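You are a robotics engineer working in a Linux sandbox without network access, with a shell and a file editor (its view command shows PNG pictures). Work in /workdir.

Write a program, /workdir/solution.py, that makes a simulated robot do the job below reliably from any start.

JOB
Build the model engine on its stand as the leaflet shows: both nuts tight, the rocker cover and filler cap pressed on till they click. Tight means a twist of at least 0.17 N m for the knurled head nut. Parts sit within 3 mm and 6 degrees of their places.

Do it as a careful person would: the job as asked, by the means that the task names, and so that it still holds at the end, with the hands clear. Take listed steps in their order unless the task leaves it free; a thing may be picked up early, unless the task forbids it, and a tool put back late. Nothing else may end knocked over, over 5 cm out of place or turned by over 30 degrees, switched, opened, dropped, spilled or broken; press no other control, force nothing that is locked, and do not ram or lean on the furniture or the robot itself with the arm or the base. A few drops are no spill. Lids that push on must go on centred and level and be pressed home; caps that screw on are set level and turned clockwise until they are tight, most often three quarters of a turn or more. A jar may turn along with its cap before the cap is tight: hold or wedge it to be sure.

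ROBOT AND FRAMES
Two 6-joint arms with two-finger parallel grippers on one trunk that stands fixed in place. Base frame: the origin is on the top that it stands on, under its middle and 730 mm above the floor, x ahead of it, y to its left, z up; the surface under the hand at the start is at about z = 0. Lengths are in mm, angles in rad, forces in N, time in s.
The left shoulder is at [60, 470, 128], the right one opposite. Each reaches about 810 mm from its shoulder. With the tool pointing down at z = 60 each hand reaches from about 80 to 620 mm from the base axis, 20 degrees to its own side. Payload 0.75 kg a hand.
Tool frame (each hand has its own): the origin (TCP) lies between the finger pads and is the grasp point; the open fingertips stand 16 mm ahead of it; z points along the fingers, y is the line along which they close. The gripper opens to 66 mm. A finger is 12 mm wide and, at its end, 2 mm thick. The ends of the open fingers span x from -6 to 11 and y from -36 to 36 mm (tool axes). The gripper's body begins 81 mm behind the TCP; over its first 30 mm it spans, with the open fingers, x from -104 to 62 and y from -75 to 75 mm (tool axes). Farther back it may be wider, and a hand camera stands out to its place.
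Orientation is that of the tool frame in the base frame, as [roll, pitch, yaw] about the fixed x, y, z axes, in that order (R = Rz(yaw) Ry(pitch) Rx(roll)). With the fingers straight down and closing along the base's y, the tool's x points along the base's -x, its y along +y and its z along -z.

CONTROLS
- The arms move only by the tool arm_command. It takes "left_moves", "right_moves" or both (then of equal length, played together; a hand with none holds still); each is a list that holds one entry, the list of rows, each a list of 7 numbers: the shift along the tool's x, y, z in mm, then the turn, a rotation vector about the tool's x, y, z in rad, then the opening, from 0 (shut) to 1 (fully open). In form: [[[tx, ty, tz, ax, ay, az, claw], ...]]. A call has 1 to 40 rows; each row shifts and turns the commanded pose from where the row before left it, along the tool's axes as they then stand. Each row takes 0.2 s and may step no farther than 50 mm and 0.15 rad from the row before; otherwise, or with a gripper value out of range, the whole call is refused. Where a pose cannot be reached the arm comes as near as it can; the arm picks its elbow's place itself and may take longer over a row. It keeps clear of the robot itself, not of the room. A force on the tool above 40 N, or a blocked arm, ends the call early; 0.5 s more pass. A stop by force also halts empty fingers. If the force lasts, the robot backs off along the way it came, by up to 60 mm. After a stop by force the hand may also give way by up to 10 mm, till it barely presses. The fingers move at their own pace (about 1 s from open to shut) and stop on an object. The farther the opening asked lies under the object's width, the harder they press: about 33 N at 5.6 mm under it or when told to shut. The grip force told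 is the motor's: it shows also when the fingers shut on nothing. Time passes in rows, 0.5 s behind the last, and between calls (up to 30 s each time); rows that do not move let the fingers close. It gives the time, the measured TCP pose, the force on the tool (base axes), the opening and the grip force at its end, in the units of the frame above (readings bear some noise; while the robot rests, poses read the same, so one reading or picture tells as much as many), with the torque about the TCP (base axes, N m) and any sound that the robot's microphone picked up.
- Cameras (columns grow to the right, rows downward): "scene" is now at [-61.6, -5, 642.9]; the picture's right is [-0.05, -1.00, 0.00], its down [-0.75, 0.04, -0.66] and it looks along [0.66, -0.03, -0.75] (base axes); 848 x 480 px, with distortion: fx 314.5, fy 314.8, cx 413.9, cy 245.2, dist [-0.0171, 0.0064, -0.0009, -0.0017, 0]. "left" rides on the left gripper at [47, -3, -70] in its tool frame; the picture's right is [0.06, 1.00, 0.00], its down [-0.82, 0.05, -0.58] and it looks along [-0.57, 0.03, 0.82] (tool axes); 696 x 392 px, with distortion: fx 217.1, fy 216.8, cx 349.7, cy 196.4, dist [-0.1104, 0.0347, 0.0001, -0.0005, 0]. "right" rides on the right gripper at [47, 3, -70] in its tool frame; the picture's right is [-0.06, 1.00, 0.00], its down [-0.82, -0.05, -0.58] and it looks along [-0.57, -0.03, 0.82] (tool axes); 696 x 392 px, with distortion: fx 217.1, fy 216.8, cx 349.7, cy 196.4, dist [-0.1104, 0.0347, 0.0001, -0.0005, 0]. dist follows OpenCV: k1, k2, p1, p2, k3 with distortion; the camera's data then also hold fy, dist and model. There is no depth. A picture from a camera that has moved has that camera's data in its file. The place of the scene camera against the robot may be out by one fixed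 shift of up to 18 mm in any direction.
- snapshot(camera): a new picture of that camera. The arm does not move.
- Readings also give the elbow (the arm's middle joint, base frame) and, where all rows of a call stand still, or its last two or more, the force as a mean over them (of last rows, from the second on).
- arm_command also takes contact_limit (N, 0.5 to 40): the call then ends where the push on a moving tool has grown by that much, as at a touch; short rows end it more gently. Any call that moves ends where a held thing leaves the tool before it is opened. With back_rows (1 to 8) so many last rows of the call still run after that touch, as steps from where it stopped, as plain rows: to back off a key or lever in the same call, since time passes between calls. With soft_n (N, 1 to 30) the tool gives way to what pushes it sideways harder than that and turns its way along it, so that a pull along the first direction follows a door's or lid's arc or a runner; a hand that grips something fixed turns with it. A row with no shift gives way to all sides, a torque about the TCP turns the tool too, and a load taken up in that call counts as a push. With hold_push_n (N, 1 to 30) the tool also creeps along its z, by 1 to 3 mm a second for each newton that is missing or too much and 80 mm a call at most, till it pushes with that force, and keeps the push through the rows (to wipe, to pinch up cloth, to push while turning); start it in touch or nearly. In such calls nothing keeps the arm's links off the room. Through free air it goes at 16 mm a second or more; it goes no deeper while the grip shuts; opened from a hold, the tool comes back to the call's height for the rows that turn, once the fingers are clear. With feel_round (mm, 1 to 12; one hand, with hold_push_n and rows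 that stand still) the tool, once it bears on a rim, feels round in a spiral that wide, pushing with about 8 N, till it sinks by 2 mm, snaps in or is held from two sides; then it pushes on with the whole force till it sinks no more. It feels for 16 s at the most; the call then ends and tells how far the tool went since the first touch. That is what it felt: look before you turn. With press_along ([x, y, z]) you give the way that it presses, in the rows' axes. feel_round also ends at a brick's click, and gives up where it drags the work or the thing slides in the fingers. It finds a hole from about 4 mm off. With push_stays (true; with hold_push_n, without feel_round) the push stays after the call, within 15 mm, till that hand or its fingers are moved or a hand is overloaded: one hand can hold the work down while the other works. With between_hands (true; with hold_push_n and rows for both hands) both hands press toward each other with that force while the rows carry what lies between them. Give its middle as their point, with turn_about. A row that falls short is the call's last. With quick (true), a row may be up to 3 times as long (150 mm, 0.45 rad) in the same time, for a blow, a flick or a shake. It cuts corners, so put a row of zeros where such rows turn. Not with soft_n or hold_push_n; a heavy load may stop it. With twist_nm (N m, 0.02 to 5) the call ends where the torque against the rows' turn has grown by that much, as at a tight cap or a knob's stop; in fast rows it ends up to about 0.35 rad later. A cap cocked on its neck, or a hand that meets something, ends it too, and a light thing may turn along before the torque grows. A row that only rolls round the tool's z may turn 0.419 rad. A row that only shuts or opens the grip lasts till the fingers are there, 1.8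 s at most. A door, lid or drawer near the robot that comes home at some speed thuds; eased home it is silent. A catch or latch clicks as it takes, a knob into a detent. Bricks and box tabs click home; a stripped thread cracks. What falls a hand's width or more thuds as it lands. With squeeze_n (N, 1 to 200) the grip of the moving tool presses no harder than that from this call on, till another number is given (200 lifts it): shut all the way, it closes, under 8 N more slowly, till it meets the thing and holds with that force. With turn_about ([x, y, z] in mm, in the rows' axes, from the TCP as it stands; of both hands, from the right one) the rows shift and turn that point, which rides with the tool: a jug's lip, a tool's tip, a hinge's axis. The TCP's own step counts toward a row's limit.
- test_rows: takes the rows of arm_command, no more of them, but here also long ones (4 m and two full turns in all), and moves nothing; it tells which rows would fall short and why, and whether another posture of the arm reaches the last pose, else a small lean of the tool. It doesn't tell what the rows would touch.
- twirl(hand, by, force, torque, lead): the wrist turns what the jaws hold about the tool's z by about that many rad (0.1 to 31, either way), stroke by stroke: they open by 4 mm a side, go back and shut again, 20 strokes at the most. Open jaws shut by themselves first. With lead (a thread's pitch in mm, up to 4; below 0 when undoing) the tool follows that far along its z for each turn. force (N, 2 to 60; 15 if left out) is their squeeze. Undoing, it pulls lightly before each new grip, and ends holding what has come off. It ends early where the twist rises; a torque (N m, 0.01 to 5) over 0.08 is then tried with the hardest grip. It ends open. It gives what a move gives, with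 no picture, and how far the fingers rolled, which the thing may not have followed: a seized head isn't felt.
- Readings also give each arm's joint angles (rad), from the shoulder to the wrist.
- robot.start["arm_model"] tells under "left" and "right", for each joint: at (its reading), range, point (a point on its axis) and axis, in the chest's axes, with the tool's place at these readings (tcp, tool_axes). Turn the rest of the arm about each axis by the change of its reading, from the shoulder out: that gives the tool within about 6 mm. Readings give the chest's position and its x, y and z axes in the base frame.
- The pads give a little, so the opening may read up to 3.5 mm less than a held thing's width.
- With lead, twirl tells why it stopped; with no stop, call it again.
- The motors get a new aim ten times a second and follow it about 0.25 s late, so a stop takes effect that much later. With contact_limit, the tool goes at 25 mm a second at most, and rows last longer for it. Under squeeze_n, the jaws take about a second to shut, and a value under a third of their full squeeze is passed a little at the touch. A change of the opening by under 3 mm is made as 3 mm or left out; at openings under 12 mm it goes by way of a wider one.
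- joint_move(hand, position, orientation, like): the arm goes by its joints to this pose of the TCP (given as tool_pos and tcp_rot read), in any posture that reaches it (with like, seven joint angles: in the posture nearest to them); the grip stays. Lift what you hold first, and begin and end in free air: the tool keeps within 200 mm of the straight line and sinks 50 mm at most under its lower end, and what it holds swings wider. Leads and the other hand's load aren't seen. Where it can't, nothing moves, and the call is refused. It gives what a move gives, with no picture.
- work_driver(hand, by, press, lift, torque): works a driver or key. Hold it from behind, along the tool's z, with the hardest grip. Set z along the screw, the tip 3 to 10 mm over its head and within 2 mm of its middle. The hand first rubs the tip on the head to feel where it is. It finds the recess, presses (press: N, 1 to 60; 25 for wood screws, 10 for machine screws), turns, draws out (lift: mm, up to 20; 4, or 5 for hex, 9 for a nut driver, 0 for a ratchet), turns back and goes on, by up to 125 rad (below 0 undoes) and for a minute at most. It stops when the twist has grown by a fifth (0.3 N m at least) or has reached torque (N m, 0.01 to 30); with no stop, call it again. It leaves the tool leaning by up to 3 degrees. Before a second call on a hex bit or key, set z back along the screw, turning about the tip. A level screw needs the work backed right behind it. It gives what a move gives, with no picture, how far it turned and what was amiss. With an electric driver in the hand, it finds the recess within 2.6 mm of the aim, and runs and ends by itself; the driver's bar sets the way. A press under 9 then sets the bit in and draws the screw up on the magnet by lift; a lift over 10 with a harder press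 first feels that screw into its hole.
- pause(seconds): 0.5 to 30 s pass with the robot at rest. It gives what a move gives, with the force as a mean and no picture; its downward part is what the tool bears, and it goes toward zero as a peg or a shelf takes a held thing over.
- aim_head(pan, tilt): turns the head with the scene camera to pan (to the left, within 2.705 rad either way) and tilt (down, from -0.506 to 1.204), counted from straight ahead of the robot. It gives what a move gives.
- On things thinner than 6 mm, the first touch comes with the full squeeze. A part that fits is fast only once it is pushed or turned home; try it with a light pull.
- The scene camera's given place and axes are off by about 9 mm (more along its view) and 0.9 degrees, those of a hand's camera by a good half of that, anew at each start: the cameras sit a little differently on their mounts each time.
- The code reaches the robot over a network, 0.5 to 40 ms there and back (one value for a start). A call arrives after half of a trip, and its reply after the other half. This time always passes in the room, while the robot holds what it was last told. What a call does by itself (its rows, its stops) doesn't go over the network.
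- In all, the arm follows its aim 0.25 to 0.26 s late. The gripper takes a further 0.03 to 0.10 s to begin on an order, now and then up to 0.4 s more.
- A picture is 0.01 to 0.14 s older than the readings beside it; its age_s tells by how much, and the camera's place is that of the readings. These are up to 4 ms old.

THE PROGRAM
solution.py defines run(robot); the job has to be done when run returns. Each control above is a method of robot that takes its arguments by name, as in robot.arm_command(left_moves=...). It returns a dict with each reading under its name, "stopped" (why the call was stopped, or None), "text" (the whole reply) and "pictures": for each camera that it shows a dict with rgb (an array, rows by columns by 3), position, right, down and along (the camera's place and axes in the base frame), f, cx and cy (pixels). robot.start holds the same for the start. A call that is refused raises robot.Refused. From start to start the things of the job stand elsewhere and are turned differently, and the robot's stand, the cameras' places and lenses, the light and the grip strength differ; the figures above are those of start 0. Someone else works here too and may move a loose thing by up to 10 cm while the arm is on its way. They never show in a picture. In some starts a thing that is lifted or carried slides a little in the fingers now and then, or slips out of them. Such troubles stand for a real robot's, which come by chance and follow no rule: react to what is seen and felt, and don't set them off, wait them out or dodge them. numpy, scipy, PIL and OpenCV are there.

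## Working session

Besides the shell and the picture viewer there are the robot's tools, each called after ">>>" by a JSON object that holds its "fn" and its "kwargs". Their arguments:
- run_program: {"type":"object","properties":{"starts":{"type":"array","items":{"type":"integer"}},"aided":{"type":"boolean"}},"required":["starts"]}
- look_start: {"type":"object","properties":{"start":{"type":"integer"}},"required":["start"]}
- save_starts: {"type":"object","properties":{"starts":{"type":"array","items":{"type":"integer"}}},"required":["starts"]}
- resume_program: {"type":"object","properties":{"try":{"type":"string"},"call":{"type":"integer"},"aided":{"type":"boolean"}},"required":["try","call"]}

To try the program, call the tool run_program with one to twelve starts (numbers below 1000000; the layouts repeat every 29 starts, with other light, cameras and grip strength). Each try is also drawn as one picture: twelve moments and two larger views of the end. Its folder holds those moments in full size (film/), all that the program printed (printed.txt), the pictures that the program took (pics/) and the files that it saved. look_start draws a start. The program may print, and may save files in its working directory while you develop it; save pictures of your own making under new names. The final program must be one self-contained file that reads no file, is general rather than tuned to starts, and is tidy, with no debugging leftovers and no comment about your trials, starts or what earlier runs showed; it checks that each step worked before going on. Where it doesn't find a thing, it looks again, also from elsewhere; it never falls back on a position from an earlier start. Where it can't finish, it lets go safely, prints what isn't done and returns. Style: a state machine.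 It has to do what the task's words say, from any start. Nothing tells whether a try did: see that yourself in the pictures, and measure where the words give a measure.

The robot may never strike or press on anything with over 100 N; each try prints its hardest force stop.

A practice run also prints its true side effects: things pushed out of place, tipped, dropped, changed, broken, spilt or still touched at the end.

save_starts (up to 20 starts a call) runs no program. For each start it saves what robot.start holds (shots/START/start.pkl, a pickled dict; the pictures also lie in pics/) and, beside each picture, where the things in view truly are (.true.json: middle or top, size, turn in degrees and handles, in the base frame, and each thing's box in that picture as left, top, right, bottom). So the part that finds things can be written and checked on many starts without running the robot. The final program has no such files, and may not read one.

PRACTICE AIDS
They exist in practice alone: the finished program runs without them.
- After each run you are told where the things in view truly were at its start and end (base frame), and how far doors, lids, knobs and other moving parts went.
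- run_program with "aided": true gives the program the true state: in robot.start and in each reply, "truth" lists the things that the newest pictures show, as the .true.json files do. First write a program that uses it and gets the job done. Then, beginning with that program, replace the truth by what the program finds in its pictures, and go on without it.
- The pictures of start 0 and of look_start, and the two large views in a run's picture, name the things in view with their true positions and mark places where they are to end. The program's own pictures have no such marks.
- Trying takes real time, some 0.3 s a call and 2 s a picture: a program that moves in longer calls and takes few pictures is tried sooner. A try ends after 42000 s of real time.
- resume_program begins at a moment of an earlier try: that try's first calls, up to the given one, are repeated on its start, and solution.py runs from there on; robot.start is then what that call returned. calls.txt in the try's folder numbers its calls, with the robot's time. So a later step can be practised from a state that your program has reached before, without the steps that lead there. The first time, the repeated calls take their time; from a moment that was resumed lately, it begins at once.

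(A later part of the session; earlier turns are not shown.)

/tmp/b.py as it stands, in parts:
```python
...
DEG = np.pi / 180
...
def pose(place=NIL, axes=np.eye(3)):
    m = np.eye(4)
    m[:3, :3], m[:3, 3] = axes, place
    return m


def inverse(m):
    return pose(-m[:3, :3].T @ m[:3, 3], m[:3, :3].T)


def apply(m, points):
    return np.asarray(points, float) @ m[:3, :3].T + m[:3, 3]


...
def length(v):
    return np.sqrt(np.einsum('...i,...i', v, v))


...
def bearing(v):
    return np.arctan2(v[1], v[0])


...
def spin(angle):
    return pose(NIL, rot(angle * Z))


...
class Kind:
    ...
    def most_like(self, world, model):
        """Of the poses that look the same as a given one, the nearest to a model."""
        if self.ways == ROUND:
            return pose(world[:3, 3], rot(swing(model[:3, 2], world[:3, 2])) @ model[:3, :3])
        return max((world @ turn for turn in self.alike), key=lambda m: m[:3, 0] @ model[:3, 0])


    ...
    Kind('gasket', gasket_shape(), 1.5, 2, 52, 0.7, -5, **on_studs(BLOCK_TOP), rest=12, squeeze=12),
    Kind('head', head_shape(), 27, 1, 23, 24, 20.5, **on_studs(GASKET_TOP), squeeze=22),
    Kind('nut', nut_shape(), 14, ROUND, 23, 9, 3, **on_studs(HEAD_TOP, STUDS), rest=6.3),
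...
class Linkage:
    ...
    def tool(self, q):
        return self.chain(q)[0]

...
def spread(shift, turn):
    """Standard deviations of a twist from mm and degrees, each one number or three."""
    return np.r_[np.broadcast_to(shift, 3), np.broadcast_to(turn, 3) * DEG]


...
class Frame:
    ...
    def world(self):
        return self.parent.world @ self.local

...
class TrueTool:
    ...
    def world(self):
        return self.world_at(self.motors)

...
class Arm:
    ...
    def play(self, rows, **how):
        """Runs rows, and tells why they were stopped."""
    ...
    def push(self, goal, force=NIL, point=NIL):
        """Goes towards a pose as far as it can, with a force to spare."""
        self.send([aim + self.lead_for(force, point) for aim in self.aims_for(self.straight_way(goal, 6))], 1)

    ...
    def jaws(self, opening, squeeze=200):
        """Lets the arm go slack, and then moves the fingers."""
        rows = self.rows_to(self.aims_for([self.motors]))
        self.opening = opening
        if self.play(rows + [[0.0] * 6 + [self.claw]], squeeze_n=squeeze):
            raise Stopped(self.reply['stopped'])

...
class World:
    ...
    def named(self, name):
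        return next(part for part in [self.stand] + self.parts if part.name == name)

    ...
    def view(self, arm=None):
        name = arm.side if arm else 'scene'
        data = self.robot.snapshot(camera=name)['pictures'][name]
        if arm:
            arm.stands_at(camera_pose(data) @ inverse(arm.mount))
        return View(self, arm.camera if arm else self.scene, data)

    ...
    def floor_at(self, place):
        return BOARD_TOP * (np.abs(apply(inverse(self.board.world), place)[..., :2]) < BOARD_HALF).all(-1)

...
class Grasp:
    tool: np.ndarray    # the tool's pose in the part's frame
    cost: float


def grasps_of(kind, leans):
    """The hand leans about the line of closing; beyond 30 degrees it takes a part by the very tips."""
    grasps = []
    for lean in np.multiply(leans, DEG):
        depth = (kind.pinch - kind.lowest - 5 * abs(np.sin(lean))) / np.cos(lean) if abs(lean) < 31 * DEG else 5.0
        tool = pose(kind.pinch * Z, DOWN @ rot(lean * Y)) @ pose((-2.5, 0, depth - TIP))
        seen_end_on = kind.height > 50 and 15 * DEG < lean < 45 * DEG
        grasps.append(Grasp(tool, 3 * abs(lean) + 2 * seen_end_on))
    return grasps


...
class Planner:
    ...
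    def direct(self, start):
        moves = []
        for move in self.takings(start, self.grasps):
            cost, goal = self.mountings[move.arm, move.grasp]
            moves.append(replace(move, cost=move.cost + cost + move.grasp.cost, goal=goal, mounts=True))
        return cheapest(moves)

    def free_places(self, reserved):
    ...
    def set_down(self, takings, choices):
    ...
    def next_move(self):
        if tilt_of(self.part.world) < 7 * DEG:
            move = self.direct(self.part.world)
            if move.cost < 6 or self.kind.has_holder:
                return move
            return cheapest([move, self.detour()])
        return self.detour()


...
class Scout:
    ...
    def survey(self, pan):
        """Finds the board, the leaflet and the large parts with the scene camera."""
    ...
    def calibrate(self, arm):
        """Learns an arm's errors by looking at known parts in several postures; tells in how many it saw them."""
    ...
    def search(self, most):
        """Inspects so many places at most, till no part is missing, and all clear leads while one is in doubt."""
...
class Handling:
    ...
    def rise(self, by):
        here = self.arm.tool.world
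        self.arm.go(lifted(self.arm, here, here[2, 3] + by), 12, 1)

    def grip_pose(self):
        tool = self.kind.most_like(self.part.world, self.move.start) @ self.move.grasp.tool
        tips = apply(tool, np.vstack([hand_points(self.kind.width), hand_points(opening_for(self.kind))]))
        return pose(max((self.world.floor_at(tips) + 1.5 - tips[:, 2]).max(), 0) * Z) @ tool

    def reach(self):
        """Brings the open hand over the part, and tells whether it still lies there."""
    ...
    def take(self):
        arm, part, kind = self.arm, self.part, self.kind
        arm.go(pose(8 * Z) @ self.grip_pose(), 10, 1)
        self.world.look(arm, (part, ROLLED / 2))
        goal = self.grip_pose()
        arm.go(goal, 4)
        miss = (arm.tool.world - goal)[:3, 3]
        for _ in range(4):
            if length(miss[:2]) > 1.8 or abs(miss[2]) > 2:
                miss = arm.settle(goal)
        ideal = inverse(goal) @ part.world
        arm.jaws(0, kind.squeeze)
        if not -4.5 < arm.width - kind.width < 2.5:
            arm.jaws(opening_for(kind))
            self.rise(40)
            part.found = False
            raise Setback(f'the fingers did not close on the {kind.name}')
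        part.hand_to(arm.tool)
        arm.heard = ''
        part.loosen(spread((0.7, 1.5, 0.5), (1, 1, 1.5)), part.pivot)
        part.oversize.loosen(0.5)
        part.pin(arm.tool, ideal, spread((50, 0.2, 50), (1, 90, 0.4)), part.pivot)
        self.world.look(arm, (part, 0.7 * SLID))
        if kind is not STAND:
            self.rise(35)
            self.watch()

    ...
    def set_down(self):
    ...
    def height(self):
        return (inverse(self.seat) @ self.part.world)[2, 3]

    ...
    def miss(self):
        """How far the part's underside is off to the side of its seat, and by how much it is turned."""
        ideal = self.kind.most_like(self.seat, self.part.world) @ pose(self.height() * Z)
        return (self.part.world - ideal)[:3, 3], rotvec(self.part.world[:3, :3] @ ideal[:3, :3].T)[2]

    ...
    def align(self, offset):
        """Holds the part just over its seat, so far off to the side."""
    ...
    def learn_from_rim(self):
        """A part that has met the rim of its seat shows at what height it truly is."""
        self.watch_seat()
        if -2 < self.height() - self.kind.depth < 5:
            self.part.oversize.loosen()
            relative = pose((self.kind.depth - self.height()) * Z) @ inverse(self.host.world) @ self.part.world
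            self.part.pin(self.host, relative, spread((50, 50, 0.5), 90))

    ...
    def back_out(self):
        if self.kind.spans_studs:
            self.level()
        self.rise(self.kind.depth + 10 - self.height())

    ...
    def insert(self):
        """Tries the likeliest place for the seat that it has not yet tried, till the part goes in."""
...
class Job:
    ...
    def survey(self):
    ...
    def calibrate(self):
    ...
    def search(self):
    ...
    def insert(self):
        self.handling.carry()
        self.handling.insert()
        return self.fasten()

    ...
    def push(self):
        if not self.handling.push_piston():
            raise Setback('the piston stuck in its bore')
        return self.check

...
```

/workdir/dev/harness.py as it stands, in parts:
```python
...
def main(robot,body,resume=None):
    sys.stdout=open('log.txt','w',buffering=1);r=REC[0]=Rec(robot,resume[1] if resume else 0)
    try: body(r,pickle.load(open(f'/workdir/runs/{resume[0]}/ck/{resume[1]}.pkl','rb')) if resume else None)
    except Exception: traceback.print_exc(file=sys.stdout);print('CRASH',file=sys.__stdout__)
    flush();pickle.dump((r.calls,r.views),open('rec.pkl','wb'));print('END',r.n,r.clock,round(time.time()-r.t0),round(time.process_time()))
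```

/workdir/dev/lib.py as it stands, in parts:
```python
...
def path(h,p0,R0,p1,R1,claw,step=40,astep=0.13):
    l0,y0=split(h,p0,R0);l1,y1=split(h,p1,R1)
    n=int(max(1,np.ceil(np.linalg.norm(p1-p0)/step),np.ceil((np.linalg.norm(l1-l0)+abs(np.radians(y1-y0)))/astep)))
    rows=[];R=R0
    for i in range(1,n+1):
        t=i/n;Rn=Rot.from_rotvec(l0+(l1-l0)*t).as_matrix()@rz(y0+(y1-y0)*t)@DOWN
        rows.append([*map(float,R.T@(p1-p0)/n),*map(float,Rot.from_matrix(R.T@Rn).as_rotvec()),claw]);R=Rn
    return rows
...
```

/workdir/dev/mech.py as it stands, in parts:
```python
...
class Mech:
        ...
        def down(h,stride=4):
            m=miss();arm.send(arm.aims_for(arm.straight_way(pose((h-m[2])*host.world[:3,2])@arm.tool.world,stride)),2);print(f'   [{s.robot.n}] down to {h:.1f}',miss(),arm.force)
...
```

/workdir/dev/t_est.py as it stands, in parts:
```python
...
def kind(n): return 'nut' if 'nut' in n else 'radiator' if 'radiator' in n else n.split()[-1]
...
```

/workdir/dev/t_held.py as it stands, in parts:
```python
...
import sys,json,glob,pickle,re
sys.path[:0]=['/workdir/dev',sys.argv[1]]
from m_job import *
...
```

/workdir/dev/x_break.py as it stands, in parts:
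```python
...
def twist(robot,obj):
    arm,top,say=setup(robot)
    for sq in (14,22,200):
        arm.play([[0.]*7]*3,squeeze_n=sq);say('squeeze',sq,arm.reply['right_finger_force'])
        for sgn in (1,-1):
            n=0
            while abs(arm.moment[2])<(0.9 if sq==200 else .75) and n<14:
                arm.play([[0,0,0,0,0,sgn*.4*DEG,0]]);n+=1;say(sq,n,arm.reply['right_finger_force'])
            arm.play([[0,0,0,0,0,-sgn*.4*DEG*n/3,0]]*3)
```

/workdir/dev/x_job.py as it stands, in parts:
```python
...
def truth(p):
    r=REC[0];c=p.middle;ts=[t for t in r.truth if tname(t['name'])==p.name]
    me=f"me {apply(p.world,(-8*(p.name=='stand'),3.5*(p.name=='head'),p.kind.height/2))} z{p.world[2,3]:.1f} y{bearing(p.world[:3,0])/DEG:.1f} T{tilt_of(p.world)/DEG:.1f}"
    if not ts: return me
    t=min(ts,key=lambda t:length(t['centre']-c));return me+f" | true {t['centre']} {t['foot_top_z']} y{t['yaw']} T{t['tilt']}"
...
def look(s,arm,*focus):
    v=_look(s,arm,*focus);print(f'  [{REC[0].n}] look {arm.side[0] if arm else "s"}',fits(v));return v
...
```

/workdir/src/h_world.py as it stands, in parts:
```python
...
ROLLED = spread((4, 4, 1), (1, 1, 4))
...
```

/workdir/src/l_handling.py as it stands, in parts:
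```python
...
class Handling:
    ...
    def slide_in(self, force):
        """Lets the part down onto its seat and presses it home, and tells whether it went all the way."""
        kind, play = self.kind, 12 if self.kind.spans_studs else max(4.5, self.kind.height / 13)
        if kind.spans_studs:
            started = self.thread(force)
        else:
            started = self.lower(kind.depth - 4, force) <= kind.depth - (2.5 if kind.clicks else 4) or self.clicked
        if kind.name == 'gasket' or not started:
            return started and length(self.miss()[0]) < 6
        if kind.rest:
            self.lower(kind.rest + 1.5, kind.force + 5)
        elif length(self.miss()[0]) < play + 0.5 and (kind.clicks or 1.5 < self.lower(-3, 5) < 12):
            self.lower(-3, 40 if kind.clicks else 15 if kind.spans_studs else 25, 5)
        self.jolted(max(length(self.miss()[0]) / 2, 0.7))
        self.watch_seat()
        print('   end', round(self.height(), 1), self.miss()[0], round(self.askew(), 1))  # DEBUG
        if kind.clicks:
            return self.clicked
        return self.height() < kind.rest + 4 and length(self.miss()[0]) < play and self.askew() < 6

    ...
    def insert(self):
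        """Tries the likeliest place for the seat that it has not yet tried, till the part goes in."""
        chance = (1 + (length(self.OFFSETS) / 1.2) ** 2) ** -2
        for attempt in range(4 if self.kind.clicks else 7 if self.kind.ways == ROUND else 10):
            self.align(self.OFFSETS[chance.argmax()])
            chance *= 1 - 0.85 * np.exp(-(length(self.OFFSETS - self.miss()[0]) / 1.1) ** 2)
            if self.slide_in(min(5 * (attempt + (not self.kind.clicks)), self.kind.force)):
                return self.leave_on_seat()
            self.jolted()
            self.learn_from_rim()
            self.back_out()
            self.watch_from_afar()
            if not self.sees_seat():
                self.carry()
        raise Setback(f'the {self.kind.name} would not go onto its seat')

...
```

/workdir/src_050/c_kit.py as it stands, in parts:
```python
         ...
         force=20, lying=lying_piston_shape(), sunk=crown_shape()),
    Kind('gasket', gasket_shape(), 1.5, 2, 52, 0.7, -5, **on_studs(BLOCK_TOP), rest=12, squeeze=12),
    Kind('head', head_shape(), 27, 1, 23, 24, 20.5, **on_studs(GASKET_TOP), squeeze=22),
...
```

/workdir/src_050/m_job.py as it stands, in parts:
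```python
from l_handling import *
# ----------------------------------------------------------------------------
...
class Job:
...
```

```bash
cd /workdir && sed -n 325,386p src/c_kit.py; grep -n "def gasket_shape" -A22 src/c_kit.py; grep -n "def fixtures_shape" -A22 src/c_kit.py; sed -n '/^class Arm/,$p' src/g_arm.py
```

```text
    s.box(-106, -38, -24, 24, -138, -95)
    s.box(-36, 36, -36, 36, -225, -102)
    return s


@cache
def hand_points(width):
    return np.vstack([finger_points(width, -1, 3), finger_points(width, 1, 3), palm_shape().filling(14)])


@dataclass(eq=False)
class Kind:
    """What there is to know of one sort of part."""
    name: str
    shape: Shape
    height: float
    ways: int               # in how many turns about z it looks the same
    width: float = 0        # between the fingers
    pinch: float = 0        # the height at which they take it
    lowest: float = 0       # how far down its side their tips may reach
    host: str = ''          # what it goes onto
    seats: tuple = ()       # its places there
    depth: float = 0        # how far it slides in
    rest: float = 0         # how far over its seat it is let go
    force: float = 0        # how hard it may be pushed to make it start
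    clicks: bool = False
    squeeze: float = 200
    lying: Shape = None
    sunk: Shape = None

    @cached_property
    def size(self):
        return length(self.shape.corners[:, :2]).max()

    @property
    def spans_studs(self):
        return self.size > STUDS[1]

    @property
    def has_holder(self):
        return self.name in ('gasket', 'radiator')

    def shape_at(self, world):
        return self.lying if self.lying and abs(world[2, 2]) < 0.7 else self.shape

    @cached_property
    def alike(self):
        return [spin(2 * np.pi * i / self.ways) for i in range(self.ways)]

    def most_like(self, world, model):
        """Of the poses that look the same as a given one, the nearest to a model."""
        if self.ways == ROUND:
            return pose(world[:3, 3], rot(swing(model[:3, 2], world[:3, 2])) @ model[:3, :3])
        return max((world @ turn for turn in self.alike), key=lambda m: m[:3, 0] @ model[:3, 0])


def on_studs(height, xs=(0,)):
    return dict(host='stand', seats=tuple((x, 0, height) for x in xs), depth=STUD_TOP - height)


ROUND = 24
KINDS = [  # in the order of the leaflet
98:def gasket_shape():
99-    s = Shape()
100-    s.box(*PLATE, -0.5, 1.5)
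101-    s.rectangle(*PLATE, 1.5, (36, 16), RED, 'far')
102-    s.rectangle(*PLATE, 0.5, (36, 16), RED, 'foot')
103-    for x in BORES:
104-        s.circle(x, 0, 1.5, 10.25, 24, ANY)
105-    for x in STUDS:
106-        s.circle(x, 0, 1.5, 3.45, 12, ANY)
107-    s.patch(lattice((-50, -25, 0, 25, 50), (-19, 19), [1.5]), Z, COPPER)
108-    return s
109-
110-
111-def head_shape():
112-    s = Shape()
113-    s.box(*PLATE, 0, 20)
114-    s.rectangle(*PLATE, 20, (36, 16), LIGHT)
115-    s.uprights(*PLATE, 0, 20, 5, ANY)
116-    s.rectangle(*PLATE, 0, (20, 10), ANY, 'foot')
117-    for x in STUDS:
118-        s.circle(x, 0, 20, 3.55, 14, DARK)
119-    rail = (-33.4, 33.4, -11.4, 11.4)
120-    s.box(*rail, 19, 27)
21:def fixtures_shape():
22-    """What is fixed to the board: the radiator's holder, the gasket's risers and a peg."""
23-    s = Shape()
24-    s.box(52, 128, 314, 346, 0, 21)
25-    for y in (187, 237):
26-        s.box(12, 48, y - 4, y + 4, 0, BOARD_TOP + RISERS)
27-    s.drum(44, -329, 7, 0, 23)
28-    return s
29-
30-
31-def leaflet_shape():
32-    """The card that leans back from its foot behind the board."""
33-    s = Shape()
34-    top = np.array([161.0, 0.0, 256.0])
35-    corners = [216 * Y, -216 * Y, top - 216 * Y, top + 216 * Y]
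36-    for i in range(4):
37-        s.line(corners[i], corners[(i + 1) % 4], 40, LIGHT)
38-    for step in range(24):
39-        s.box(top[0] * step / 24, top[0], -216, 216, 0, top[2] * (step + 1) / 24)
40-    return s
41-
42-
43-def robot_shape():
class Arm:
    STIFFNESS = np.array([70, 250, 215, 80, 75, 12]) * 1e3
    BAND, BAND_PER_LEVER = np.array([3, 4, 7, 3, 1.5, 4.5]) / 1e3, np.array([0, 6, 0, 0, 0, 0]) / 1e3
    DROOP_PER_LEVER = np.array([0, -11, -11, 0, 0, 0]) / 1e3
    LEAST_RUN = np.array([8, 0, 0, 12, 12, 16]) / 1e3
    WRIST_REACH, ELBOW_ASIDE, TOUCH = 601.0, 545.0, 6.0
    MAST, MAST_ASIDE = np.array([-60.0, 0.0]), 95.0
    WIGGLE, WIGGLE_FORCE = 1.2, 1.2
    CREEP = 0.2  # how far the hand drifts outward in a step down

    def __init__(self, robot, side, belief):
        start = robot.start
        self.robot, self.side = robot, side
        self.linkage = Linkage(start['arm_model'][side], np.array(start['chest position']))
        self.tool = TrueTool(belief, self.linkage)
        self.heard = ''
        self.read(start)
        self.mount = inverse(self.reading) @ camera_pose(start['pictures'][side])
        self.camera = Frame(belief, self.tool, self.mount, spread((3, 3, 7), 0.35))
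        self.aim, self.aim_known = self.motors, False
        self.bias, self.rows_run = np.zeros(6), 0
        self.opening, self.calibrated = WIDEST, False

    def read(self, reply):
        self.reply = reply
        self.stands_at(pose(reply[self.side + '_tool_pos'],
                            Rotation.from_euler('xyz', reply[self.side + '_tcp_rot']).as_matrix()))
        self.width = reply[self.side + '_width']
        self.force, self.moment = (np.array(reply[self.side + name]) for name in ('_wrist_force', '_moment'))
        self.heard += str(reply.get('heard') or '')

    def stands_at(self, reading):
        self.reading, self.motors = reading, self.linkage.angles(reading)
        self.tool.moved_to(self.motors)

    def strain(self, world):
        """How near a pose lies to the arm's limits: 0 when easy, over 1 when out of reach."""
        q = self.tool.motors_for(world)
        wrist = apply(world, -self.linkage.links[2] * Z)
        stretch = length(wrist - self.linkage.shoulder)
        to_mast = length(np.linspace(self.linkage.shoulder, wrist, 25)[:, :2] - self.MAST).min()
        elbow = self.linkage.shoulder[1] + self.linkage.links[0] * np.sin(q[1]) * np.sin(q[0])
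        room = ((self.WRIST_REACH - stretch) / 25, (self.ELBOW_ASIDE + elbow) / 30, (to_mast - self.MAST_ASIDE) / 30,
                (2.75 - q[2]) / 0.3, (2.0 - abs(q[3])) / 0.5, (2.15 - q[4]) / 0.05, (q[4] - 0.2) / 0.3,
                (2.95 - abs(q[5])) / 0.4)
        return max(0.0, 1 - min(room))

    def may_go(self, world):
        """Asks the robot about a pose near the arm's foot or the camera's mast, as it keeps clear of them by itself."""
        points = apply(world, hand_points(WIDEST))
        to_foot, to_mast = self.linkage.shoulder * (1, 1, 0.1) - points, points * (-1, -1, 0)
        to_body = min(np.vstack([to_foot[length(to_foot).argmin()], to_mast[length(to_mast).argmin()]]), key=length)
        if length(to_body) > 150 or length(to_foot).min() < 105:
            return length(to_body) > 150
        goal = self.tool.motors_for(pose(4 * unit(to_body)) @ world)
        way = [self.linkage.tool(q) for q in np.linspace(self.aim, goal, 10)]
        verdict = self.test(way)
        return 'the other arm' in verdict or not re.search(rf'short: row [\d, ]*{len(way) - 1} ', verdict)

    def has_room(self):
        """Whether the arm is free all round: where it is not, a move by its joints would take another posture."""
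        way = [pose(14 * side) @ self.reading for side in (NIL, X, -X, Y, -Y, -Z)]
        return 'would meet' not in self.test(way) and self.motors[4] < 2.14

    def test(self, way):
        return self.robot.test_rows(**{self.side + '_moves': [self.rows_along(way)]})['text']

    def rows_along(self, way):
        return [twist_of(inverse(a) @ b).tolist() + [self.claw] for a, b in zip(way, way[1:])]

    def friction(self, q):
        """The middle and half the width of the band in which the aim may lead a joint without moving it."""
        levers = self.linkage.levers(q)
        return self.bias + self.DROOP_PER_LEVER * levers, self.BAND + self.BAND_PER_LEVER * np.abs(levers)

    def take_aim(self, aim):
        """Sets the aim outright, as a stop moves it and the reckoning of it drifts over many rows."""
        tool = self.linkage.tool(aim)
        try:
            self.read(self.robot.joint_move(hand=self.side, position=tool[:3, 3].tolist(),
                                            orientation=Rotation.from_matrix(tool[:3, :3]).as_euler('xyz').tolist()))
        except self.robot.Refused:
            return
        self.aim_known, self.bias, self.rows_run = not self.reply['stopped'], np.zeros(6), 0
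        self.aim = aim if self.aim_known else self.motors

    @property
    def claw(self):
        return float(np.clip(self.opening / WIDEST, 0, 1))

    def play(self, rows, **how):
        """Runs rows, and tells why they were stopped."""
        self.rows_run += len(rows)
        for first in range(0, len(rows), 40):
            self.read(self.robot.arm_command(**{self.side + '_moves': [rows[first:first + 40]]}, **how))
            if self.reply['stopped']:
                self.aim, self.aim_known = self.motors, False
                break
        return self.reply['stopped']

    def rows_to(self, aims):
        rows = []
        for aim in aims:
            a, b = self.linkage.tool(self.aim), self.linkage.tool(aim)
            step = twist_of(inverse(a) @ b)
            count = int(max(length(step[:3]) / 48, length(step[3:]) / 0.145)) + 1
            rows += self.rows_along([blend(a, b, i / count) for i in range(count + 1)])
            self.aim = aim
        return rows

    def send(self, aims, still=0):
        if self.play(self.rows_to(aims + aims[-1:] * still)):
            raise Stopped(self.reply['stopped'])

    def aims_for(self, way):
        """Aims that lead each joint along a way of motor angles by as much as its friction takes."""
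        if not self.aim_known and self.has_room():
            self.take_aim(self.motors + self.friction(self.motors)[0] - self.bias)
        lead, last, aims = 0, self.motors, []
        for q in way:
            middle, band = self.friction(q)
            lead, last = np.clip(lead + (q - last) / 0.0015, -1, 1), q
            aims.append(q + middle + lead * band)
        return aims

    def follow(self, way, still=0):
        """Moves through free air, and learns from where the joints come to rest."""
        before = way[-2] if len(way) > 1 else self.motors
        self.send(self.aims_for(way), still)
        if length(self.linkage.tool(way[-1])[:3, 3] - self.reading[:3, 3]) > 18:
            self.aim, self.aim_known = self.motors, False
            raise Stopped('the arm fell short')
        if self.force[2] > self.TOUCH:
            return
        middle, band = self.friction(self.motors)
        lead = self.aim - self.motors - middle
        moved = np.abs(way[-1] - before) > 0.002
        self.bias += np.where(moved, 0.6 * (lead - band * np.sign(way[-1] - before)), lead - np.clip(lead, -band, band))
        self.bias = np.clip(self.bias, -0.035, 0.035)
        if self.rows_run > 300 and np.abs(self.bias).max() > 0.016:
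            self.aim_known = False

    def straight_way(self, goal, stride):
        here = self.tool.world
        step = twist_of(inverse(here) @ goal)
        count = int(max(length(step[:3]) / stride, length(step[3:]) / 0.1) * 1.5) + 1
        return [self.tool.motors_for(blend(here, goal, s))
                for s in np.sin(np.linspace(0, np.pi / 2, count + 1)[1:]) ** 2]

    def go(self, goal, stride=25.0, still=0):
        self.follow(self.straight_way(goal, stride), still)

    def come_down(self, goal):
        """Comes to a pose afresh from above, each joint from the same side, as friction allows no small step."""
        q = self.tool.motors_for(goal)
        away = self.tool.motors_for(pose(11 * Z) @ goal) - q
        away += np.where(away < -0.004, -1, 1) * np.maximum(self.LEAST_RUN - np.abs(away), 0)
        self.follow([q + share * away for share in (1, 1, 1, 0.65, 0.3, 0)])

    def settle(self, goal):
        """Comes down to a pose, and tells by how much it has missed it."""
        self.come_down(goal)
        if (self.tool.world - goal)[2, 3] > 1.7:
            self.push(goal)
        return (self.tool.world - goal)[:3, 3]

    def lead_for(self, force, point):
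        """By how much the aim has to lead the joints for a force at a point of the tool."""
        force = self.tool.world[:3, :3].T @ force
        return self.linkage.jacobian(self.motors).T @ np.r_[force, cross(point, force)] / self.STIFFNESS

    def push(self, goal, force=NIL, point=NIL):
        """Goes towards a pose as far as it can, with a force to spare."""
        self.send([aim + self.lead_for(force, point) for aim in self.aims_for(self.straight_way(goal, 6))], 1)

    def wiggle(self, shift, point):
        """Pushes on by a short shift, and on the way presses a point of the tool lightly to each side in turn."""
        sides = np.vstack([ring(8)[np.arange(8) * 3 % 8], NIL])
        way = [self.tool.motors_for(pose(self.WIGGLE * side + share * shift) @ self.tool.world)
               for side, share in zip(sides, np.linspace(0.4, 1, len(sides)))]
        aims = [aim + self.lead_for(self.WIGGLE_FORCE * side, point) for aim, side in zip(self.aims_for(way), sides)]
        self.send(list(np.repeat(aims, 2, axis=0)))

    def jaws(self, opening, squeeze=200):
        """Lets the arm go slack, and then moves the fingers."""
        rows = self.rows_to(self.aims_for([self.motors]))
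        self.opening = opening
        if self.play(rows + [[0.0] * 6 + [self.claw]], squeeze_n=squeeze):
            raise Stopped(self.reply['stopped'])

    def roll(self, angle, pace=0.41, **how):
        """Turns the hand about its own axis to an angle of the last joint, and tells why it was stopped."""
        self.aims_for([])
        by = float(angle - self.aim[5])
        count = int(abs(by) / pace) + 1
        self.aim = np.r_[self.aim[:5], angle]
        return self.play([[0.0] * 5 + [by / count, self.claw]] * count, **how)
```

```bash
cd /workdir && cp -r src src_051 && cat > /tmp/e.py <<'E'
import sys;sys.path.insert(0,'/workdir/dev');from sub import *
sub('c_kit',"1.5, 2, 52, 0.7, -5, ","1.5, 2, 52, 0.7, -7.5, ")
sub('l_handling',"max(4.5, self.kind.height / 13)","max(4.5, self.kind.height / 8)")
sub('l_handling','''        chance = (1 + (length(self.OFFSETS) / 1.2) ** 2) ** -2
        for attempt in range(4 if self.kind.clicks else 7 if self.kind.ways == ROUND else 10):
            self.align(self.OFFSETS[chance.argmax()])
            chance *= 1 - 0.85 * np.exp(-(length(self.OFFSETS - self.miss()[0]) / 1.1) ** 2)
''','''        chance, drift = (1 + (length(self.OFFSETS) / 1.2) ** 2) ** -2, NIL
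        for attempt in range(4 if self.kind.clicks else 7 if self.kind.ways == ROUND else 10):
            self.align(self.OFFSETS[chance.argmax()] - drift)
            aside = self.miss()[0]
''')
sub('l_handling','''            self.learn_from_rim()
            self.back_out()
''','''            self.learn_from_rim()
            drift = (drift + np.clip(self.miss()[0] - aside, -3, 3) * (self.height() > self.kind.depth - 3)) / 2
            chance *= 1 - 0.85 * np.exp(-(length(self.OFFSETS - aside - drift) / 1.1) ** 2)
            self.back_out()
''')
sub('l_handling','"""Tries the likeliest place for the seat that it has not yet tried, till the part goes in."""','"""Tries the likeliest untried place for the seat, allowing for how the hand drifted on its last ways down."""')
E
python3 /tmp/e.py
cat > dev/x_flat.py <<'E'
from x_job import *
def body(robot,obj):
    job=Job(robot);job.survey();job.calibrate();job.search();w=job.world
    g=w.named('gasket');seat=g.kind.seats[0]
    move=Planner(w,g,w.stand.world@pose(seat)).direct(g.world)
    pl=Planner(w,g,w.stand.world@pose(seat));places=pl.free_places(())
    place=min(places,key=lambda p:length(p-(300,250,0)));print('place',place)
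    move=replace(move,goal=pose(place+8*Z,move.start[:3,:3]),mounts=False)
    h=Handling(w,move,seat);print(h.reach());h.take();print('TOOK',truth(g),h.arm.reading[:3,3]);h.set_down();print('DOWN',truth(g),g.found)
    arm=h.arm
    for F,sq in ((2,12),(5,12),(0,12),(3,25)):
        g.put(GROUND,pose((*g.world[:2,3],BOARD_TOP))@spin(bearing(g.world[:3,0])),spread((3,3,.4),(.3,.3,3)));g.found=True
        arm.opening=WIDEST
        start=g.kind.most_like(g.world,move.start);tool=pose(NIL,DOWN)@pose((-2.5,0,-TIP))
        arm.go(pose(40*Z)@start@tool,still=1);w.look(arm,(g,ROLLED));start=g.kind.most_like(g.world,move.start)
        arm.go(pose(12*Z)@start@tool,10,still=1);w.look(arm,(g,ROLLED));start=g.kind.most_like(g.world,move.start)
        arm.go(pose(2*Z)@start@tool,4);print('  z',apply(arm.tool.world,[(0,-33,TIP),(0,33,TIP)])[:,2],arm.force)
        arm.push(pose(-1.5*Z)@start@tool,-F*Z,TIP*Z);print('  z',apply(arm.tool.world,[(0,-33,TIP),(0,33,TIP)])[:,2],arm.force)
        arm.opening=0;arm.play([[0.]*7],squeeze_n=sq);print('PINCH',F,sq,arm.width,arm.reply[arm.side+'_finger_force'],arm.force)
        ok=arm.width>45
        try: h.rise(30)
        except Stopped as e: print(e)
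        w.view(arm);print('LIFTED',arm.width,truth(g))
        if arm.width>45: arm.go(pose(3*Z)@start@tool,6)
        arm.jaws(WIDEST);h.rise(20)
E
cat > solution.py <<'E'
import sys; sys.path[:0]=['/workdir/dev']
import harness,x_flat
def run(robot): harness.main(robot,x_flat.body)
E
```

```text
(no output)
```

>>> {"fn": "run_program", "kwargs": {"starts": [313,315], "aided": true}}

```text
start 313: the program ran to its end; ended at 205 s after 141 calls; force stops 0; side effects: none; picture: runs/052_start313/film.png
truly, at the start (base frame, mm): engine display stand middle [288.0, -28.0, 70.0], turned 17.0 degrees; model engine block middle [477.0, 165.0, 30.0], turned -90.0 degrees; model piston middle [500.0, 317.0, 21.0], turned 53.0 degrees; model piston middle [441.0, 332.0, 21.0], turned 116.0 degrees; model piston middle [258.0, 94.0, 21.0], turned 180.0 degrees; model piston middle [508.0, 267.0, 21.0], turned -147.0 degrees; model head gasket middle [392.0, 165.0, 19.0], turned -90.0 degrees; model cylinder head middle [461.0, -252.0, 28.0], turned -90.0 degrees; model air cleaner middle [214.0, -343.0, 18.0], turned -113.0 degrees; model exhaust stack middle [383.0, -252.0, 39.0], turned 49.0 degrees; model radiator core middle [452.0, 283.0, 54.0], turned -90.0 degrees; model oil filter middle [208.0, 164.0, 26.0], turned -113.0 degrees; knurled head nut middle [269.0, -141.0, 16.0], turned 92.0 degrees; knurled head nut middle [470.0, -400.0, 16.0], turned 117.0 degrees; model rocker cover middle [340.0, -387.0, 21.0], turned 16.0 degrees; model filler cap middle [490.0, -359.0, 16.0], turned -177.0 degrees
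truly, at the end (base frame, mm): engine display stand middle [288.0, -28.0, 70.0], turned 17.0 degrees; model engine block middle [477.0, 165.0, 30.0], turned -90.0 degrees; model piston middle [500.0, 317.0, 21.0], turned 53.0 degrees; model piston middle [441.0, 332.0, 21.0], turned 116.0 degrees; model piston middle [258.0, 94.0, 21.0], turned 180.0 degrees; model piston middle [508.0, 267.0, 21.0], turned -147.0 degrees; model head gasket middle [293.0, 239.0, 10.0], turned -90.0 degrees; model cylinder head middle [469.0, -209.0, 28.0], turned -88.0 degrees; model air cleaner middle [214.0, -343.0, 18.0], turned -113.0 degrees; model exhaust stack middle [383.0, -252.0, 39.0], turned 49.0 degrees; model radiator core middle [452.0, 283.0, 54.0], turned -90.0 degrees; model oil filter middle [208.0, 164.0, 26.0], turned -113.0 degrees; knurled head nut middle [269.0, -141.0, 16.0], turned 92.0 degrees; knurled head nut middle [470.0, -400.0, 16.0], turned 117.0 degrees; model rocker cover middle [340.0, -387.0, 21.0], turned 16.0 degrees; model filler cap middle [490.0, -359.0, 16.0], turned -177.0 degrees

start 315: the program ran to its end; ended at 262 s after 130 calls; force stops 0; side effects: none; picture: runs/052_start315/film.png
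truly, at the start (base frame, mm): engine display stand middle [349.0, -21.0, 70.0], turned -91.0 degrees; model engine block middle [470.0, 180.0, 30.0], turned -91.0 degrees; model piston middle [269.0, 207.0, 21.0], turned -42.0 degrees; model piston middle [243.0, 38.0, 21.0], turned -80.0 degrees; model piston middle [235.0, -3.0, 21.0], turned 83.0 degrees; model piston middle [244.0, 80.0, 21.0], turned 17.0 degrees; model head gasket middle [385.0, 182.0, 19.0], turned -91.0 degrees; model cylinder head middle [443.0, -237.0, 28.0], turned -91.0 degrees; model air cleaner middle [301.0, -319.0, 18.0], turned -41.0 degrees; model exhaust stack middle [430.0, -329.0, 39.0], turned -24.0 degrees; model radiator core middle [448.0, 298.0, 54.0], turned -91.0 degrees; model oil filter middle [333.0, 334.0, 26.0], turned -57.0 degrees; knurled head nut middle [299.0, -444.0, 7.0], turned 114.0 degrees; knurled head nut middle [243.0, -346.0, 16.0], turned 168.0 degrees; model rocker cover middle [222.0, -68.0, 21.0], turned 163.0 degrees; model filler cap middle [309.0, -374.0, 16.0], turned -176.0 degrees
truly, at the end (base frame, mm): engine display stand middle [350.0, -22.0, 70.0], turned -91.0 degrees; model engine block middle [470.0, 179.0, 30.0], turned -91.0 degrees; model piston middle [243.0, 37.0, 21.0], turned -80.0 degrees; model piston middle [235.0, -5.0, 21.0], turned 83.0 degrees; model piston middle [244.0, 79.0, 21.0], turned 17.0 degrees; model head gasket middle [263.0, -209.0, 10.0], turned -90.0 degrees; model cylinder head middle [443.0, -238.0, 28.0], turned -91.0 degrees; model air cleaner middle [301.0, -320.0, 18.0], turned -41.0 degrees; model exhaust stack middle [430.0, -330.0, 39.0], turned -24.0 degrees; model radiator core middle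 [448.0, 297.0, 54.0], turned -91.0 degrees; model oil filter middle [333.0, 333.0, 26.0], turned -57.0 degrees; knurled head nut middle [299.0, -444.0, 7.0], turned 114.0 degrees; knurled head nut middle [244.0, -347.0, 16.0], turned 168.0 degrees; model rocker cover middle [207.0, -46.0, 21.0], turned 159.0 degrees; model filler cap middle [310.0, -376.0, 16.0], turned -176.0 degrees; engine project board middle [349.0, -30.0, 12.0], turned -91.0 degrees
```

```bash
cd /workdir && for d in runs/052_*; do echo $d; sed -n '/^place/,$p' $d/log.txt | grep -v look | cut -c1-200; tail -5 $d/log.txt | grep -i error; done
```

```text
runs/052_start313
place [288.2 244.    8.9]
True
TOOK me [389.6 168.8  54.3] z53.6 y90.5 T0.1 | true [392.0, 167.0, 54.0] [53.0, 55.0] y-90.0 T0 [391.5 156.6  62.8]
      sink 4.0 F0 -> 0.6 [ -6.4 268.8  -0. ] [ 1.3 -0.9  2. ] 0.3
      sink 3.6 F0 -> -0.5 [ -6.8 268.7  -0. ] [ 0.6  1.3 14.1] 0.0
      sink 3.0 F2.5 -> -0.5 [ -6.8 268.7  -0. ] [ 0.2  0.  17.7] 0.0
DOWN me [289.3 244.   10.1] z9.3 y91.0 T0.1 | true [293.0, 244.0, 10.0] [9.0, 11.0] y-90.0 T0 True
  z [12.3 12.5] [ 1.5 -0.8  1.6]
  z [8.6 8.5] [-1.4  0.9  9.4]
PINCH 2 12 51.8 10.5 [-3.4  1.3 10.9]
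LIFTED 51.8 me [289.8 243.9   9.9] z9.2 y91.0 T0.1 | true [292.0, 244.0, 39.0] [38.0, 40.0] y-90.0 T0
  z [11.7 11.3] [ 1.2 -1.   0.8]
  z [8.  7.7] [-1.6  1.  14.3]
PINCH 5 12 51.8 9.5 [-1.   1.3 13.4]
LIFTED 51.8 me [290.4 242.7   9.9] z9.1 y91.4 T0.1 | true [291.0, 243.0, 39.0] [38.0, 40.0] y-90.0 T0
  z [11.3 11.3] [ 0.9 -0.3  1. ]
  z [8.4 8.4] [0.8 0.1 4.1]
PINCH 0 12 51.8 10.0 [-1.4  0.4  9. ]
LIFTED 51.8 me [290.1 240.6   9.7] z9.0 y91.1 T0.1 | true [290.0, 240.0, 40.0] [38.0, 41.0] y-90.0 T0
  z [11.  10.8] [ 0.  -0.4  2.1]
  z [8.3 8.1] [-0.9  1.  11.6]
PINCH 3 25 51.4 22.5 [-2.1  0.6  8.2]
LIFTED 51.4 me [290.  240.4   9.9] z9.1 y90.5 T0.1 | true [292.0, 240.0, 40.0] [39.0, 41.0] y-91.0 T0
END 141 205.1 311 20
runs/052_start315
place [ 264.1 -206.9    9. ]
True
TOOK me [378.3 181.6  55.3] z54.5 y89.2 T0.5 | true [383.0, 180.0, 55.0] [53.0, 56.0] y-91.0 T0 [382.6 169.5  61. ]
      sink 4.0 F0 -> 4.8 [ -84.5 -178.8   -0.1] [ 2.2 -7.8  0.4] 0.1
      sink 4.0 F2.5 -> 4.7 [ -84.5 -178.8   -0.1] [  3.5 -10.3   2.9] 0.3
DOWN me [ 262.1 -207.3    9.5] z8.8 y90.5 T0.0 | true [262.0, -208.0, 10.0] [9.0, 11.0] y-90.0 T0 True
  z [8.7 8.7] [-2.9 12.8 25.5]
  z [8.9 8.9] [-3.3 16.1 25.6]
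PINCH 2 12 43.5 8.6 [-1.1  6.2 22.6]
LIFTED 24.2 me [ 261.5 -208.6    9.7] z8.9 y90.4 T0.0 | true [263.0, -208.0, 10.0] [9.0, 11.0] y-90.0 T0
  z [9. 9.] [-0.5  5.5 12.2]
  z [8.9 8.9] [-2.7 11.6 21.9]
PINCH 5 12 46.0 7.6 [-3.3  4.3 23. ]
LIFTED 16.5 me [ 261.8 -208.5    9.4] z8.7 y90.6 T0.0 | true [263.0, -209.0, 10.0] [9.0, 11.0] y-90.0 T0
  z [9.1 9.1] [-0.9  6.2 10.8]
  z [9. 9.] [-2.   5.8 15.7]
PINCH 0 12 21.2 4.6 [-1.5  3.6 12.5]
LIFTED 0.0 me [ 261.9 -208.4    9.4] z8.6 y90.6 T0.0 | true [263.0, -209.0, 10.0] [9.0, 11.0] y-90.0 T0
  z [8.9 8.9] [-2.1  9.2 18.7]
  z [9. 9.] [ 0.6 -3.3 11.4]
PINCH 3 25 0.0 18.8 [0.8 0.9 8.7]
LIFTED 0.0 me [ 261.7 -209.5    9.8] z9.0 y90.6 T0.0 | true [263.0, -209.0, 10.0] [9.0, 11.0] y-90.0 T0
END 130 261.9 722 20
```

```bash
cd /workdir && cat > /tmp/e.py <<'E'
import sys;sys.path.insert(0,'/workdir/dev');from sub import *
sub('c_kit',"27, 1, 23, 24, 20.5, ","27, 1, 23, 24, 20, ")
sub('j_plan','''    cost: float


def grasps_of''','''    cost: float
    shallow: bool       # so little stands out to hold that the fingertips have to bear on what lies round it


def grasps_of''')
sub('j_plan','''    for lean in np.multiply(leans, DEG):
        depth = (kind.pinch - kind.lowest - 5 * abs(np.sin(lean))) / np.cos(lean) if abs(lean) < 31 * DEG else 5.0
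''','''    for lean, lowest in product(np.multiply(leans, DEG), {kind.lowest, max(kind.lowest, 0)}):
        depth = (kind.pinch - lowest - 5 * abs(np.sin(lean))) / np.cos(lean) if abs(lean) < 31 * DEG else 5.0
''')
sub('j_plan','''        grasps.append(Grasp(tool, 3 * abs(lean) + 2 * seen_end_on))
''','''        grasps.append(Grasp(tool, 3 * abs(lean) + 2 * seen_end_on + 3 * (lowest > kind.lowest), kind.height < lowest + 8))
''')
sub('j_plan','''            if move.cost < 6 or self.kind.has_holder:
''','''            if move.cost < 6 or (move.arm and self.kind.has_holder):
''')
sub('l_handling','''        return pose(max((self.world.floor_at(tips) + 1.5 - tips[:, 2]).max(), 0) * Z) @ tool
''','''        margin = 0 if self.move.grasp.shallow else 1.5
        return pose(max((self.world.floor_at(tips) + margin - tips[:, 2]).max(), 0) * Z) @ tool
''')
sub('l_handling','''        ideal = inverse(goal) @ part.world
''','''        if self.move.grasp.shallow:
            arm.push(pose(-2 * Z) @ goal)
        ideal = inverse(goal) @ part.world
        print('      take', (arm.tool.world - goal)[:3, 3], arm.force)  # DEBUG
''')
E
python3 /tmp/e.py; OMP_NUM_THREADS=1 python3 dev/t_plan.py 26; python3 dev/build.py final /tmp/b.py; cat src/k_scout.py; grep -rn "injected" dev/*.py | head
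```

```text
26
lines 2850 unused [] long [1840]
from j_plan import *
# ----------------------------------------------------------------------------
# Looking about: the survey, the arms' calibration, and the search for parts
# ----------------------------------------------------------------------------


@dataclass(eq=False)
class Lead:
    """Something unexplained, and from where it was seen."""
    strength: float
    place: np.ndarray
    eye: np.ndarray

    def as_top_of(self, kind):
        """Where a tall part's middle is, if its top was all that showed."""
        ray = self.eye - self.place
        return self.place + ray / ray[2] * (BOARD_TOP + kind.height - self.place[2]) - kind.height / 2 * Z


class Scout:
    def __init__(self, world):
        self.world, self.leads, self.blanks, self.doubtful = world, [], [], {}
        self.unseen = np.ones(CELLS.shape[:2], np.float32)

    def missing(self, large=False):
        parts = [part for part in [self.world.stand] + self.world.parts if not part.found]
        return list(dict.fromkeys(part.kind for part in parts if not large or part.kind.ways != ROUND))

    def sought(self):
        return list(dict.fromkeys(self.missing() + [part.kind for part in self.doubtful]))

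    def vacancy(self, sighting):
        """The part that a sighting may be: a missing one, or else one that was seen far less clearly."""
        parts = [part for part in [self.world.stand] + self.world.parts if not part.found]
        parts += [part for part in sorted(self.doubtful, key=self.doubtful.get)
                  if self.doubtful[part] < sighting.merit - 0.1]
        return next((part for part in parts if part.kind is sighting.kind), None)

    def adopt(self, view, sighting):
        world, part, sigma = self.world, self.vacancy(sighting), sighting.sigma
        self.doubtful.pop(part, None)
        overlooked = length(sighting.middle - part.middle) < 5 and sighting.world[:3, 2] @ part.world[:3, 2] > 0.85
        part.need = max(part.need - 0.07, 0.26) if overlooked else Part.need
        if np.ptp(world.floor_at(apply(sighting.world, 1.2 * part.kind.shape.corners))):
            sigma = np.hypot(sigma, spread(3 if part.kind.ways == ROUND else 1.5, (1.2, 1.2, 0)))
        if enter(view, part, sighting.world, sigma):
            if sighting.merit < 0.5:
                self.doubtful[part] = sighting.merit
            into = inverse(part.world)
            self.leads = [lead for lead in self.leads if not part.kind.shape.hides(
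                apply(into, [lead.place + 15 * unit(lead.place - lead.eye)]), apply(into, lead.eye), 6)[0]]
        return part

    def survey(self, pan):
        """Finds the board, the leaflet and the large parts with the scene camera."""
        world = self.world
        world.robot.aim_head(pan=pan, tilt=1.0)
        data = world.robot.snapshot(camera='scene')['pictures']['scene']
        world.scene.put(GROUND, camera_pose(data), spread((11, 10, 13), 0.85))
        view = View(world, world.scene, data)
        if not (view.track(world.board) if world.board.found else find_board(view)):
            return
        find_leaflet(view)
        for part in world.present():
            if part.kind.ways != ROUND:
                view.track(part)
        self.find_large(view)

    def find_large(self, view):
        for kind in sorted(self.missing(True), key=lambda kind: -kind.size):
            finder, sightings = Finder(view), []
            for _, place in finder.spots(np.clip(0.7 * kind.size, 28, 50))[:14]:
                sightings += finder.sight([kind], place)
                if any(sighting.merit > 0.75 for sighting in sightings):
                    break
            best = max(sightings, key=lambda sighting: sighting.merit, default=None)
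            if best and best.merit > 0.42:
                self.adopt(view, best)

    def calibrate(self, arm):
        """Learns an arm's errors by looking at known parts in several postures; tells in how many it saw them."""
        world, shoulder, seen = self.world, arm.linkage.shoulder, 0
        near = min((part for part in world.present() if part.name in ('stand', 'block', 'head')),
                   key=lambda part: length(part.middle - shoulder))
        for part, turn, lean, height in ((near, -70, 0, 150), (near, 60, 0, 135), (world.stand, 100, 25, 190),
                                         (world.stand, 0, 20, 190), (world.stand, -100, 25, 190)):
            out = unit((part.middle - shoulder) * (1, 1, 0))
            axes = rot(bearing(out) * Z) @ rot(-lean * DEG * Y) @ rot(turn * DEG * Z) @ DOWN
            place = part.middle * (1, 1, 0) + height * (Z - 0.7 * np.tan(lean * DEG) * out)
            fly(world, arm, lifted(arm, pose(place, axes)))
            seen += any(fit.good for fit in world.look(arm, (part, SHIFTED)).fits.values())
            if not turn:
                world.check_mount(arm, world.robot.snapshot(camera=arm.side)['pictures'][arm.side])
        return seen

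    def note(self, finder):
        """Keeps what a picture leaves unexplained, and what it shows to be bare."""
        self.unseen *= 1 - finder.bare() * (0.6 if finder.view.camera is self.world.scene else 0.9)
        for strength, place in finder.spots(20):
            if all(length(place - old) > 18 for old in self.blanks + [lead.place for lead in self.leads]):
                self.leads.append(Lead(strength, place, finder.eye[:3, 3]))

    def notice_absent(self, view):
        """Takes a loose part as missing where a picture should show it well and does not."""
        absent = [part for part, fit in view.fits.items() if part in self.world.present() and not part.mounted
                  and fit.count > 100 and fit.share < 0.2]
        for part in absent:
            part.found = False
        return bool(absent)

    def overview(self):
        park(self.world)
        view = self.world.look(None, (self.world.board, None))
        self.notice_absent(view)
        self.find_large(view)
        self.note(Finder(view))

    def search(self, most):
        """Inspects so many places at most, till no part is missing, and all clear leads while one is in doubt."""
        self.leads, self.blanks, self.doubtful, overviews = [], [], {}, 0
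        self.unseen[:] = 1
        for _ in range(most + 1 + most // 5):
            if not self.missing() and not (self.doubtful and self.clear_leads()):
                break
            if len(self.blanks) >= 5 * overviews:
                self.overview()
                overviews += 1
            else:
                self.inspect(self.next_lead())

    def clear_leads(self):
        return [lead for lead in self.leads if lead.strength > 0.2]

    def next_lead(self):
        """The clear lead nearest to where a part was lost; failing that, the place that has been seen least."""
        world = self.world
        lost = next((part.middle for part in world.parts if not part.found and part.local[:3, 3].any()), 3000 * Y)
        if clear := self.clear_leads():
            return min(clear, key=lambda lead: length((lead.place - lost)[:2]) - 300 * min(lead.strength, 0.35))
        cells = apply(world.board.world, CELLS)
        beyond = np.maximum((np.abs(CELLS[..., :2]) - BOARD_HALF).max(2), 0)
        chance = self.unseen * (Relief(world).clearance(cells) > 8) * np.exp(-(beyond / 70) ** 2)
        chance *= 1 + 4 * np.exp(-(length((cells - lost)[..., :2]) / 100) ** 2)
        chance = cv2.GaussianBlur(chance, (0, 0), 12 / CELL)
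        faint = max(self.leads, key=lambda lead: lead.strength, default=None)
        if faint and faint.strength > 0.25 * chance.max():
            return faint
        place = cells[np.unravel_index(chance.argmax(), chance.shape)]
        return Lead(0, place, place + Z)

    def inspect(self, lead):
        """Looks at a place, from several sides where in doubt, and adopts the missing part that is there."""
        world, place, finders, guesses, best = self.world, lead.place, [], [], None
        self.leads = [other for other in self.leads if length(other.place - place) > 10]
        self.unseen[length(apply(world.board.world, CELLS) - place) < 20] *= 0.3
        crowded = any(length(other.place - place) < 90 for other in self.clear_leads())
        tallest = max(kind.height for kind in self.sought())
        for least, margin in ((0.55, 0.12), (0.36, 0.06), (0.31, 0)):
            lowest = 55 if best and best.kind.height < 40 and not crowded else max(85, tallest + 25)
            view = visit(world, place, (world.board, None), lowest=lowest, unlike=[old.eye[:3, 3] for old in finders])
            if not view:
                break
            if self.notice_absent(view):
                self.leads.append(lead)
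                return self.overview()
            finder = Finder(view)
            finders.append(finder)
            spots = [spot for _, spot in finder.spots(20) if length(spot - place) < 35]
            spot = next((spot for spot in spots if length(spot - place) < 25), spots[0] if spots else place)
            guesses += distinct(finder.sight_near(self.sought(), spot))[:5]
            for kind in self.sought():
                if kind.height > 40 and all(guess.merit < 0.45 for guess in guesses):
                    guesses += [guess for guess in finder.sight([kind], lead.as_top_of(kind)) if guess.merit > 0.36]
            guesses = ranked([agreed(finders, guess) for guess in guesses]) if finders[1:] else best_first(guesses)
            if not guesses or (guesses[0].merit < 0.3 and not spots):
                break
            best = guesses[0]
            rivals = [guess.merit for guess in guesses
                      if length(guess.middle - best.middle) < 15 and not guess.rests_like(best)]
            print('   sight', [(g.kind.name, round(tilt_of(g.world) / DEG), round(float(g.merit), 2)) for g in guesses[:4]])  # DEBUG
            if best.merit >= max(least, max(rivals, default=0) + margin) and (best.sigma is LEVEL or finders[1:]):
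                if self.vacancy(best) and self.adopt(view, best).found:
                    return self.note(Finder(view))
            if best.merit > 0.36:
                place = np.r_[best.middle[:2], place[2]]
        self.blanks.append(lead.place)
        for finder in finders[:1]:
            self.note(finder)


def agreed(finders, guess):
    """A sighting as several pictures rate it together."""
    verdicts = [finder.judge(guess, 3) for finder in finders]
    return replace(verdicts[-1], merit=np.mean([verdict.merit for verdict in verdicts]),
                   span=sum(verdict.span for verdict in verdicts))
dev/x_topple.py:23:    h=s.handling;fly(s.world,h.arm,pose(10*Z)@h.move.goal@h.move.grasp.tool);h.arm.opening=h.kind.width+8;h.arm.play([[0.]*6+[h.arm.claw]]);h.rise(45);h.arm.jaws(0);s.world.look(h.arm);print('DROPPED',truth(h.part));raise Stopped('injected drop')
```

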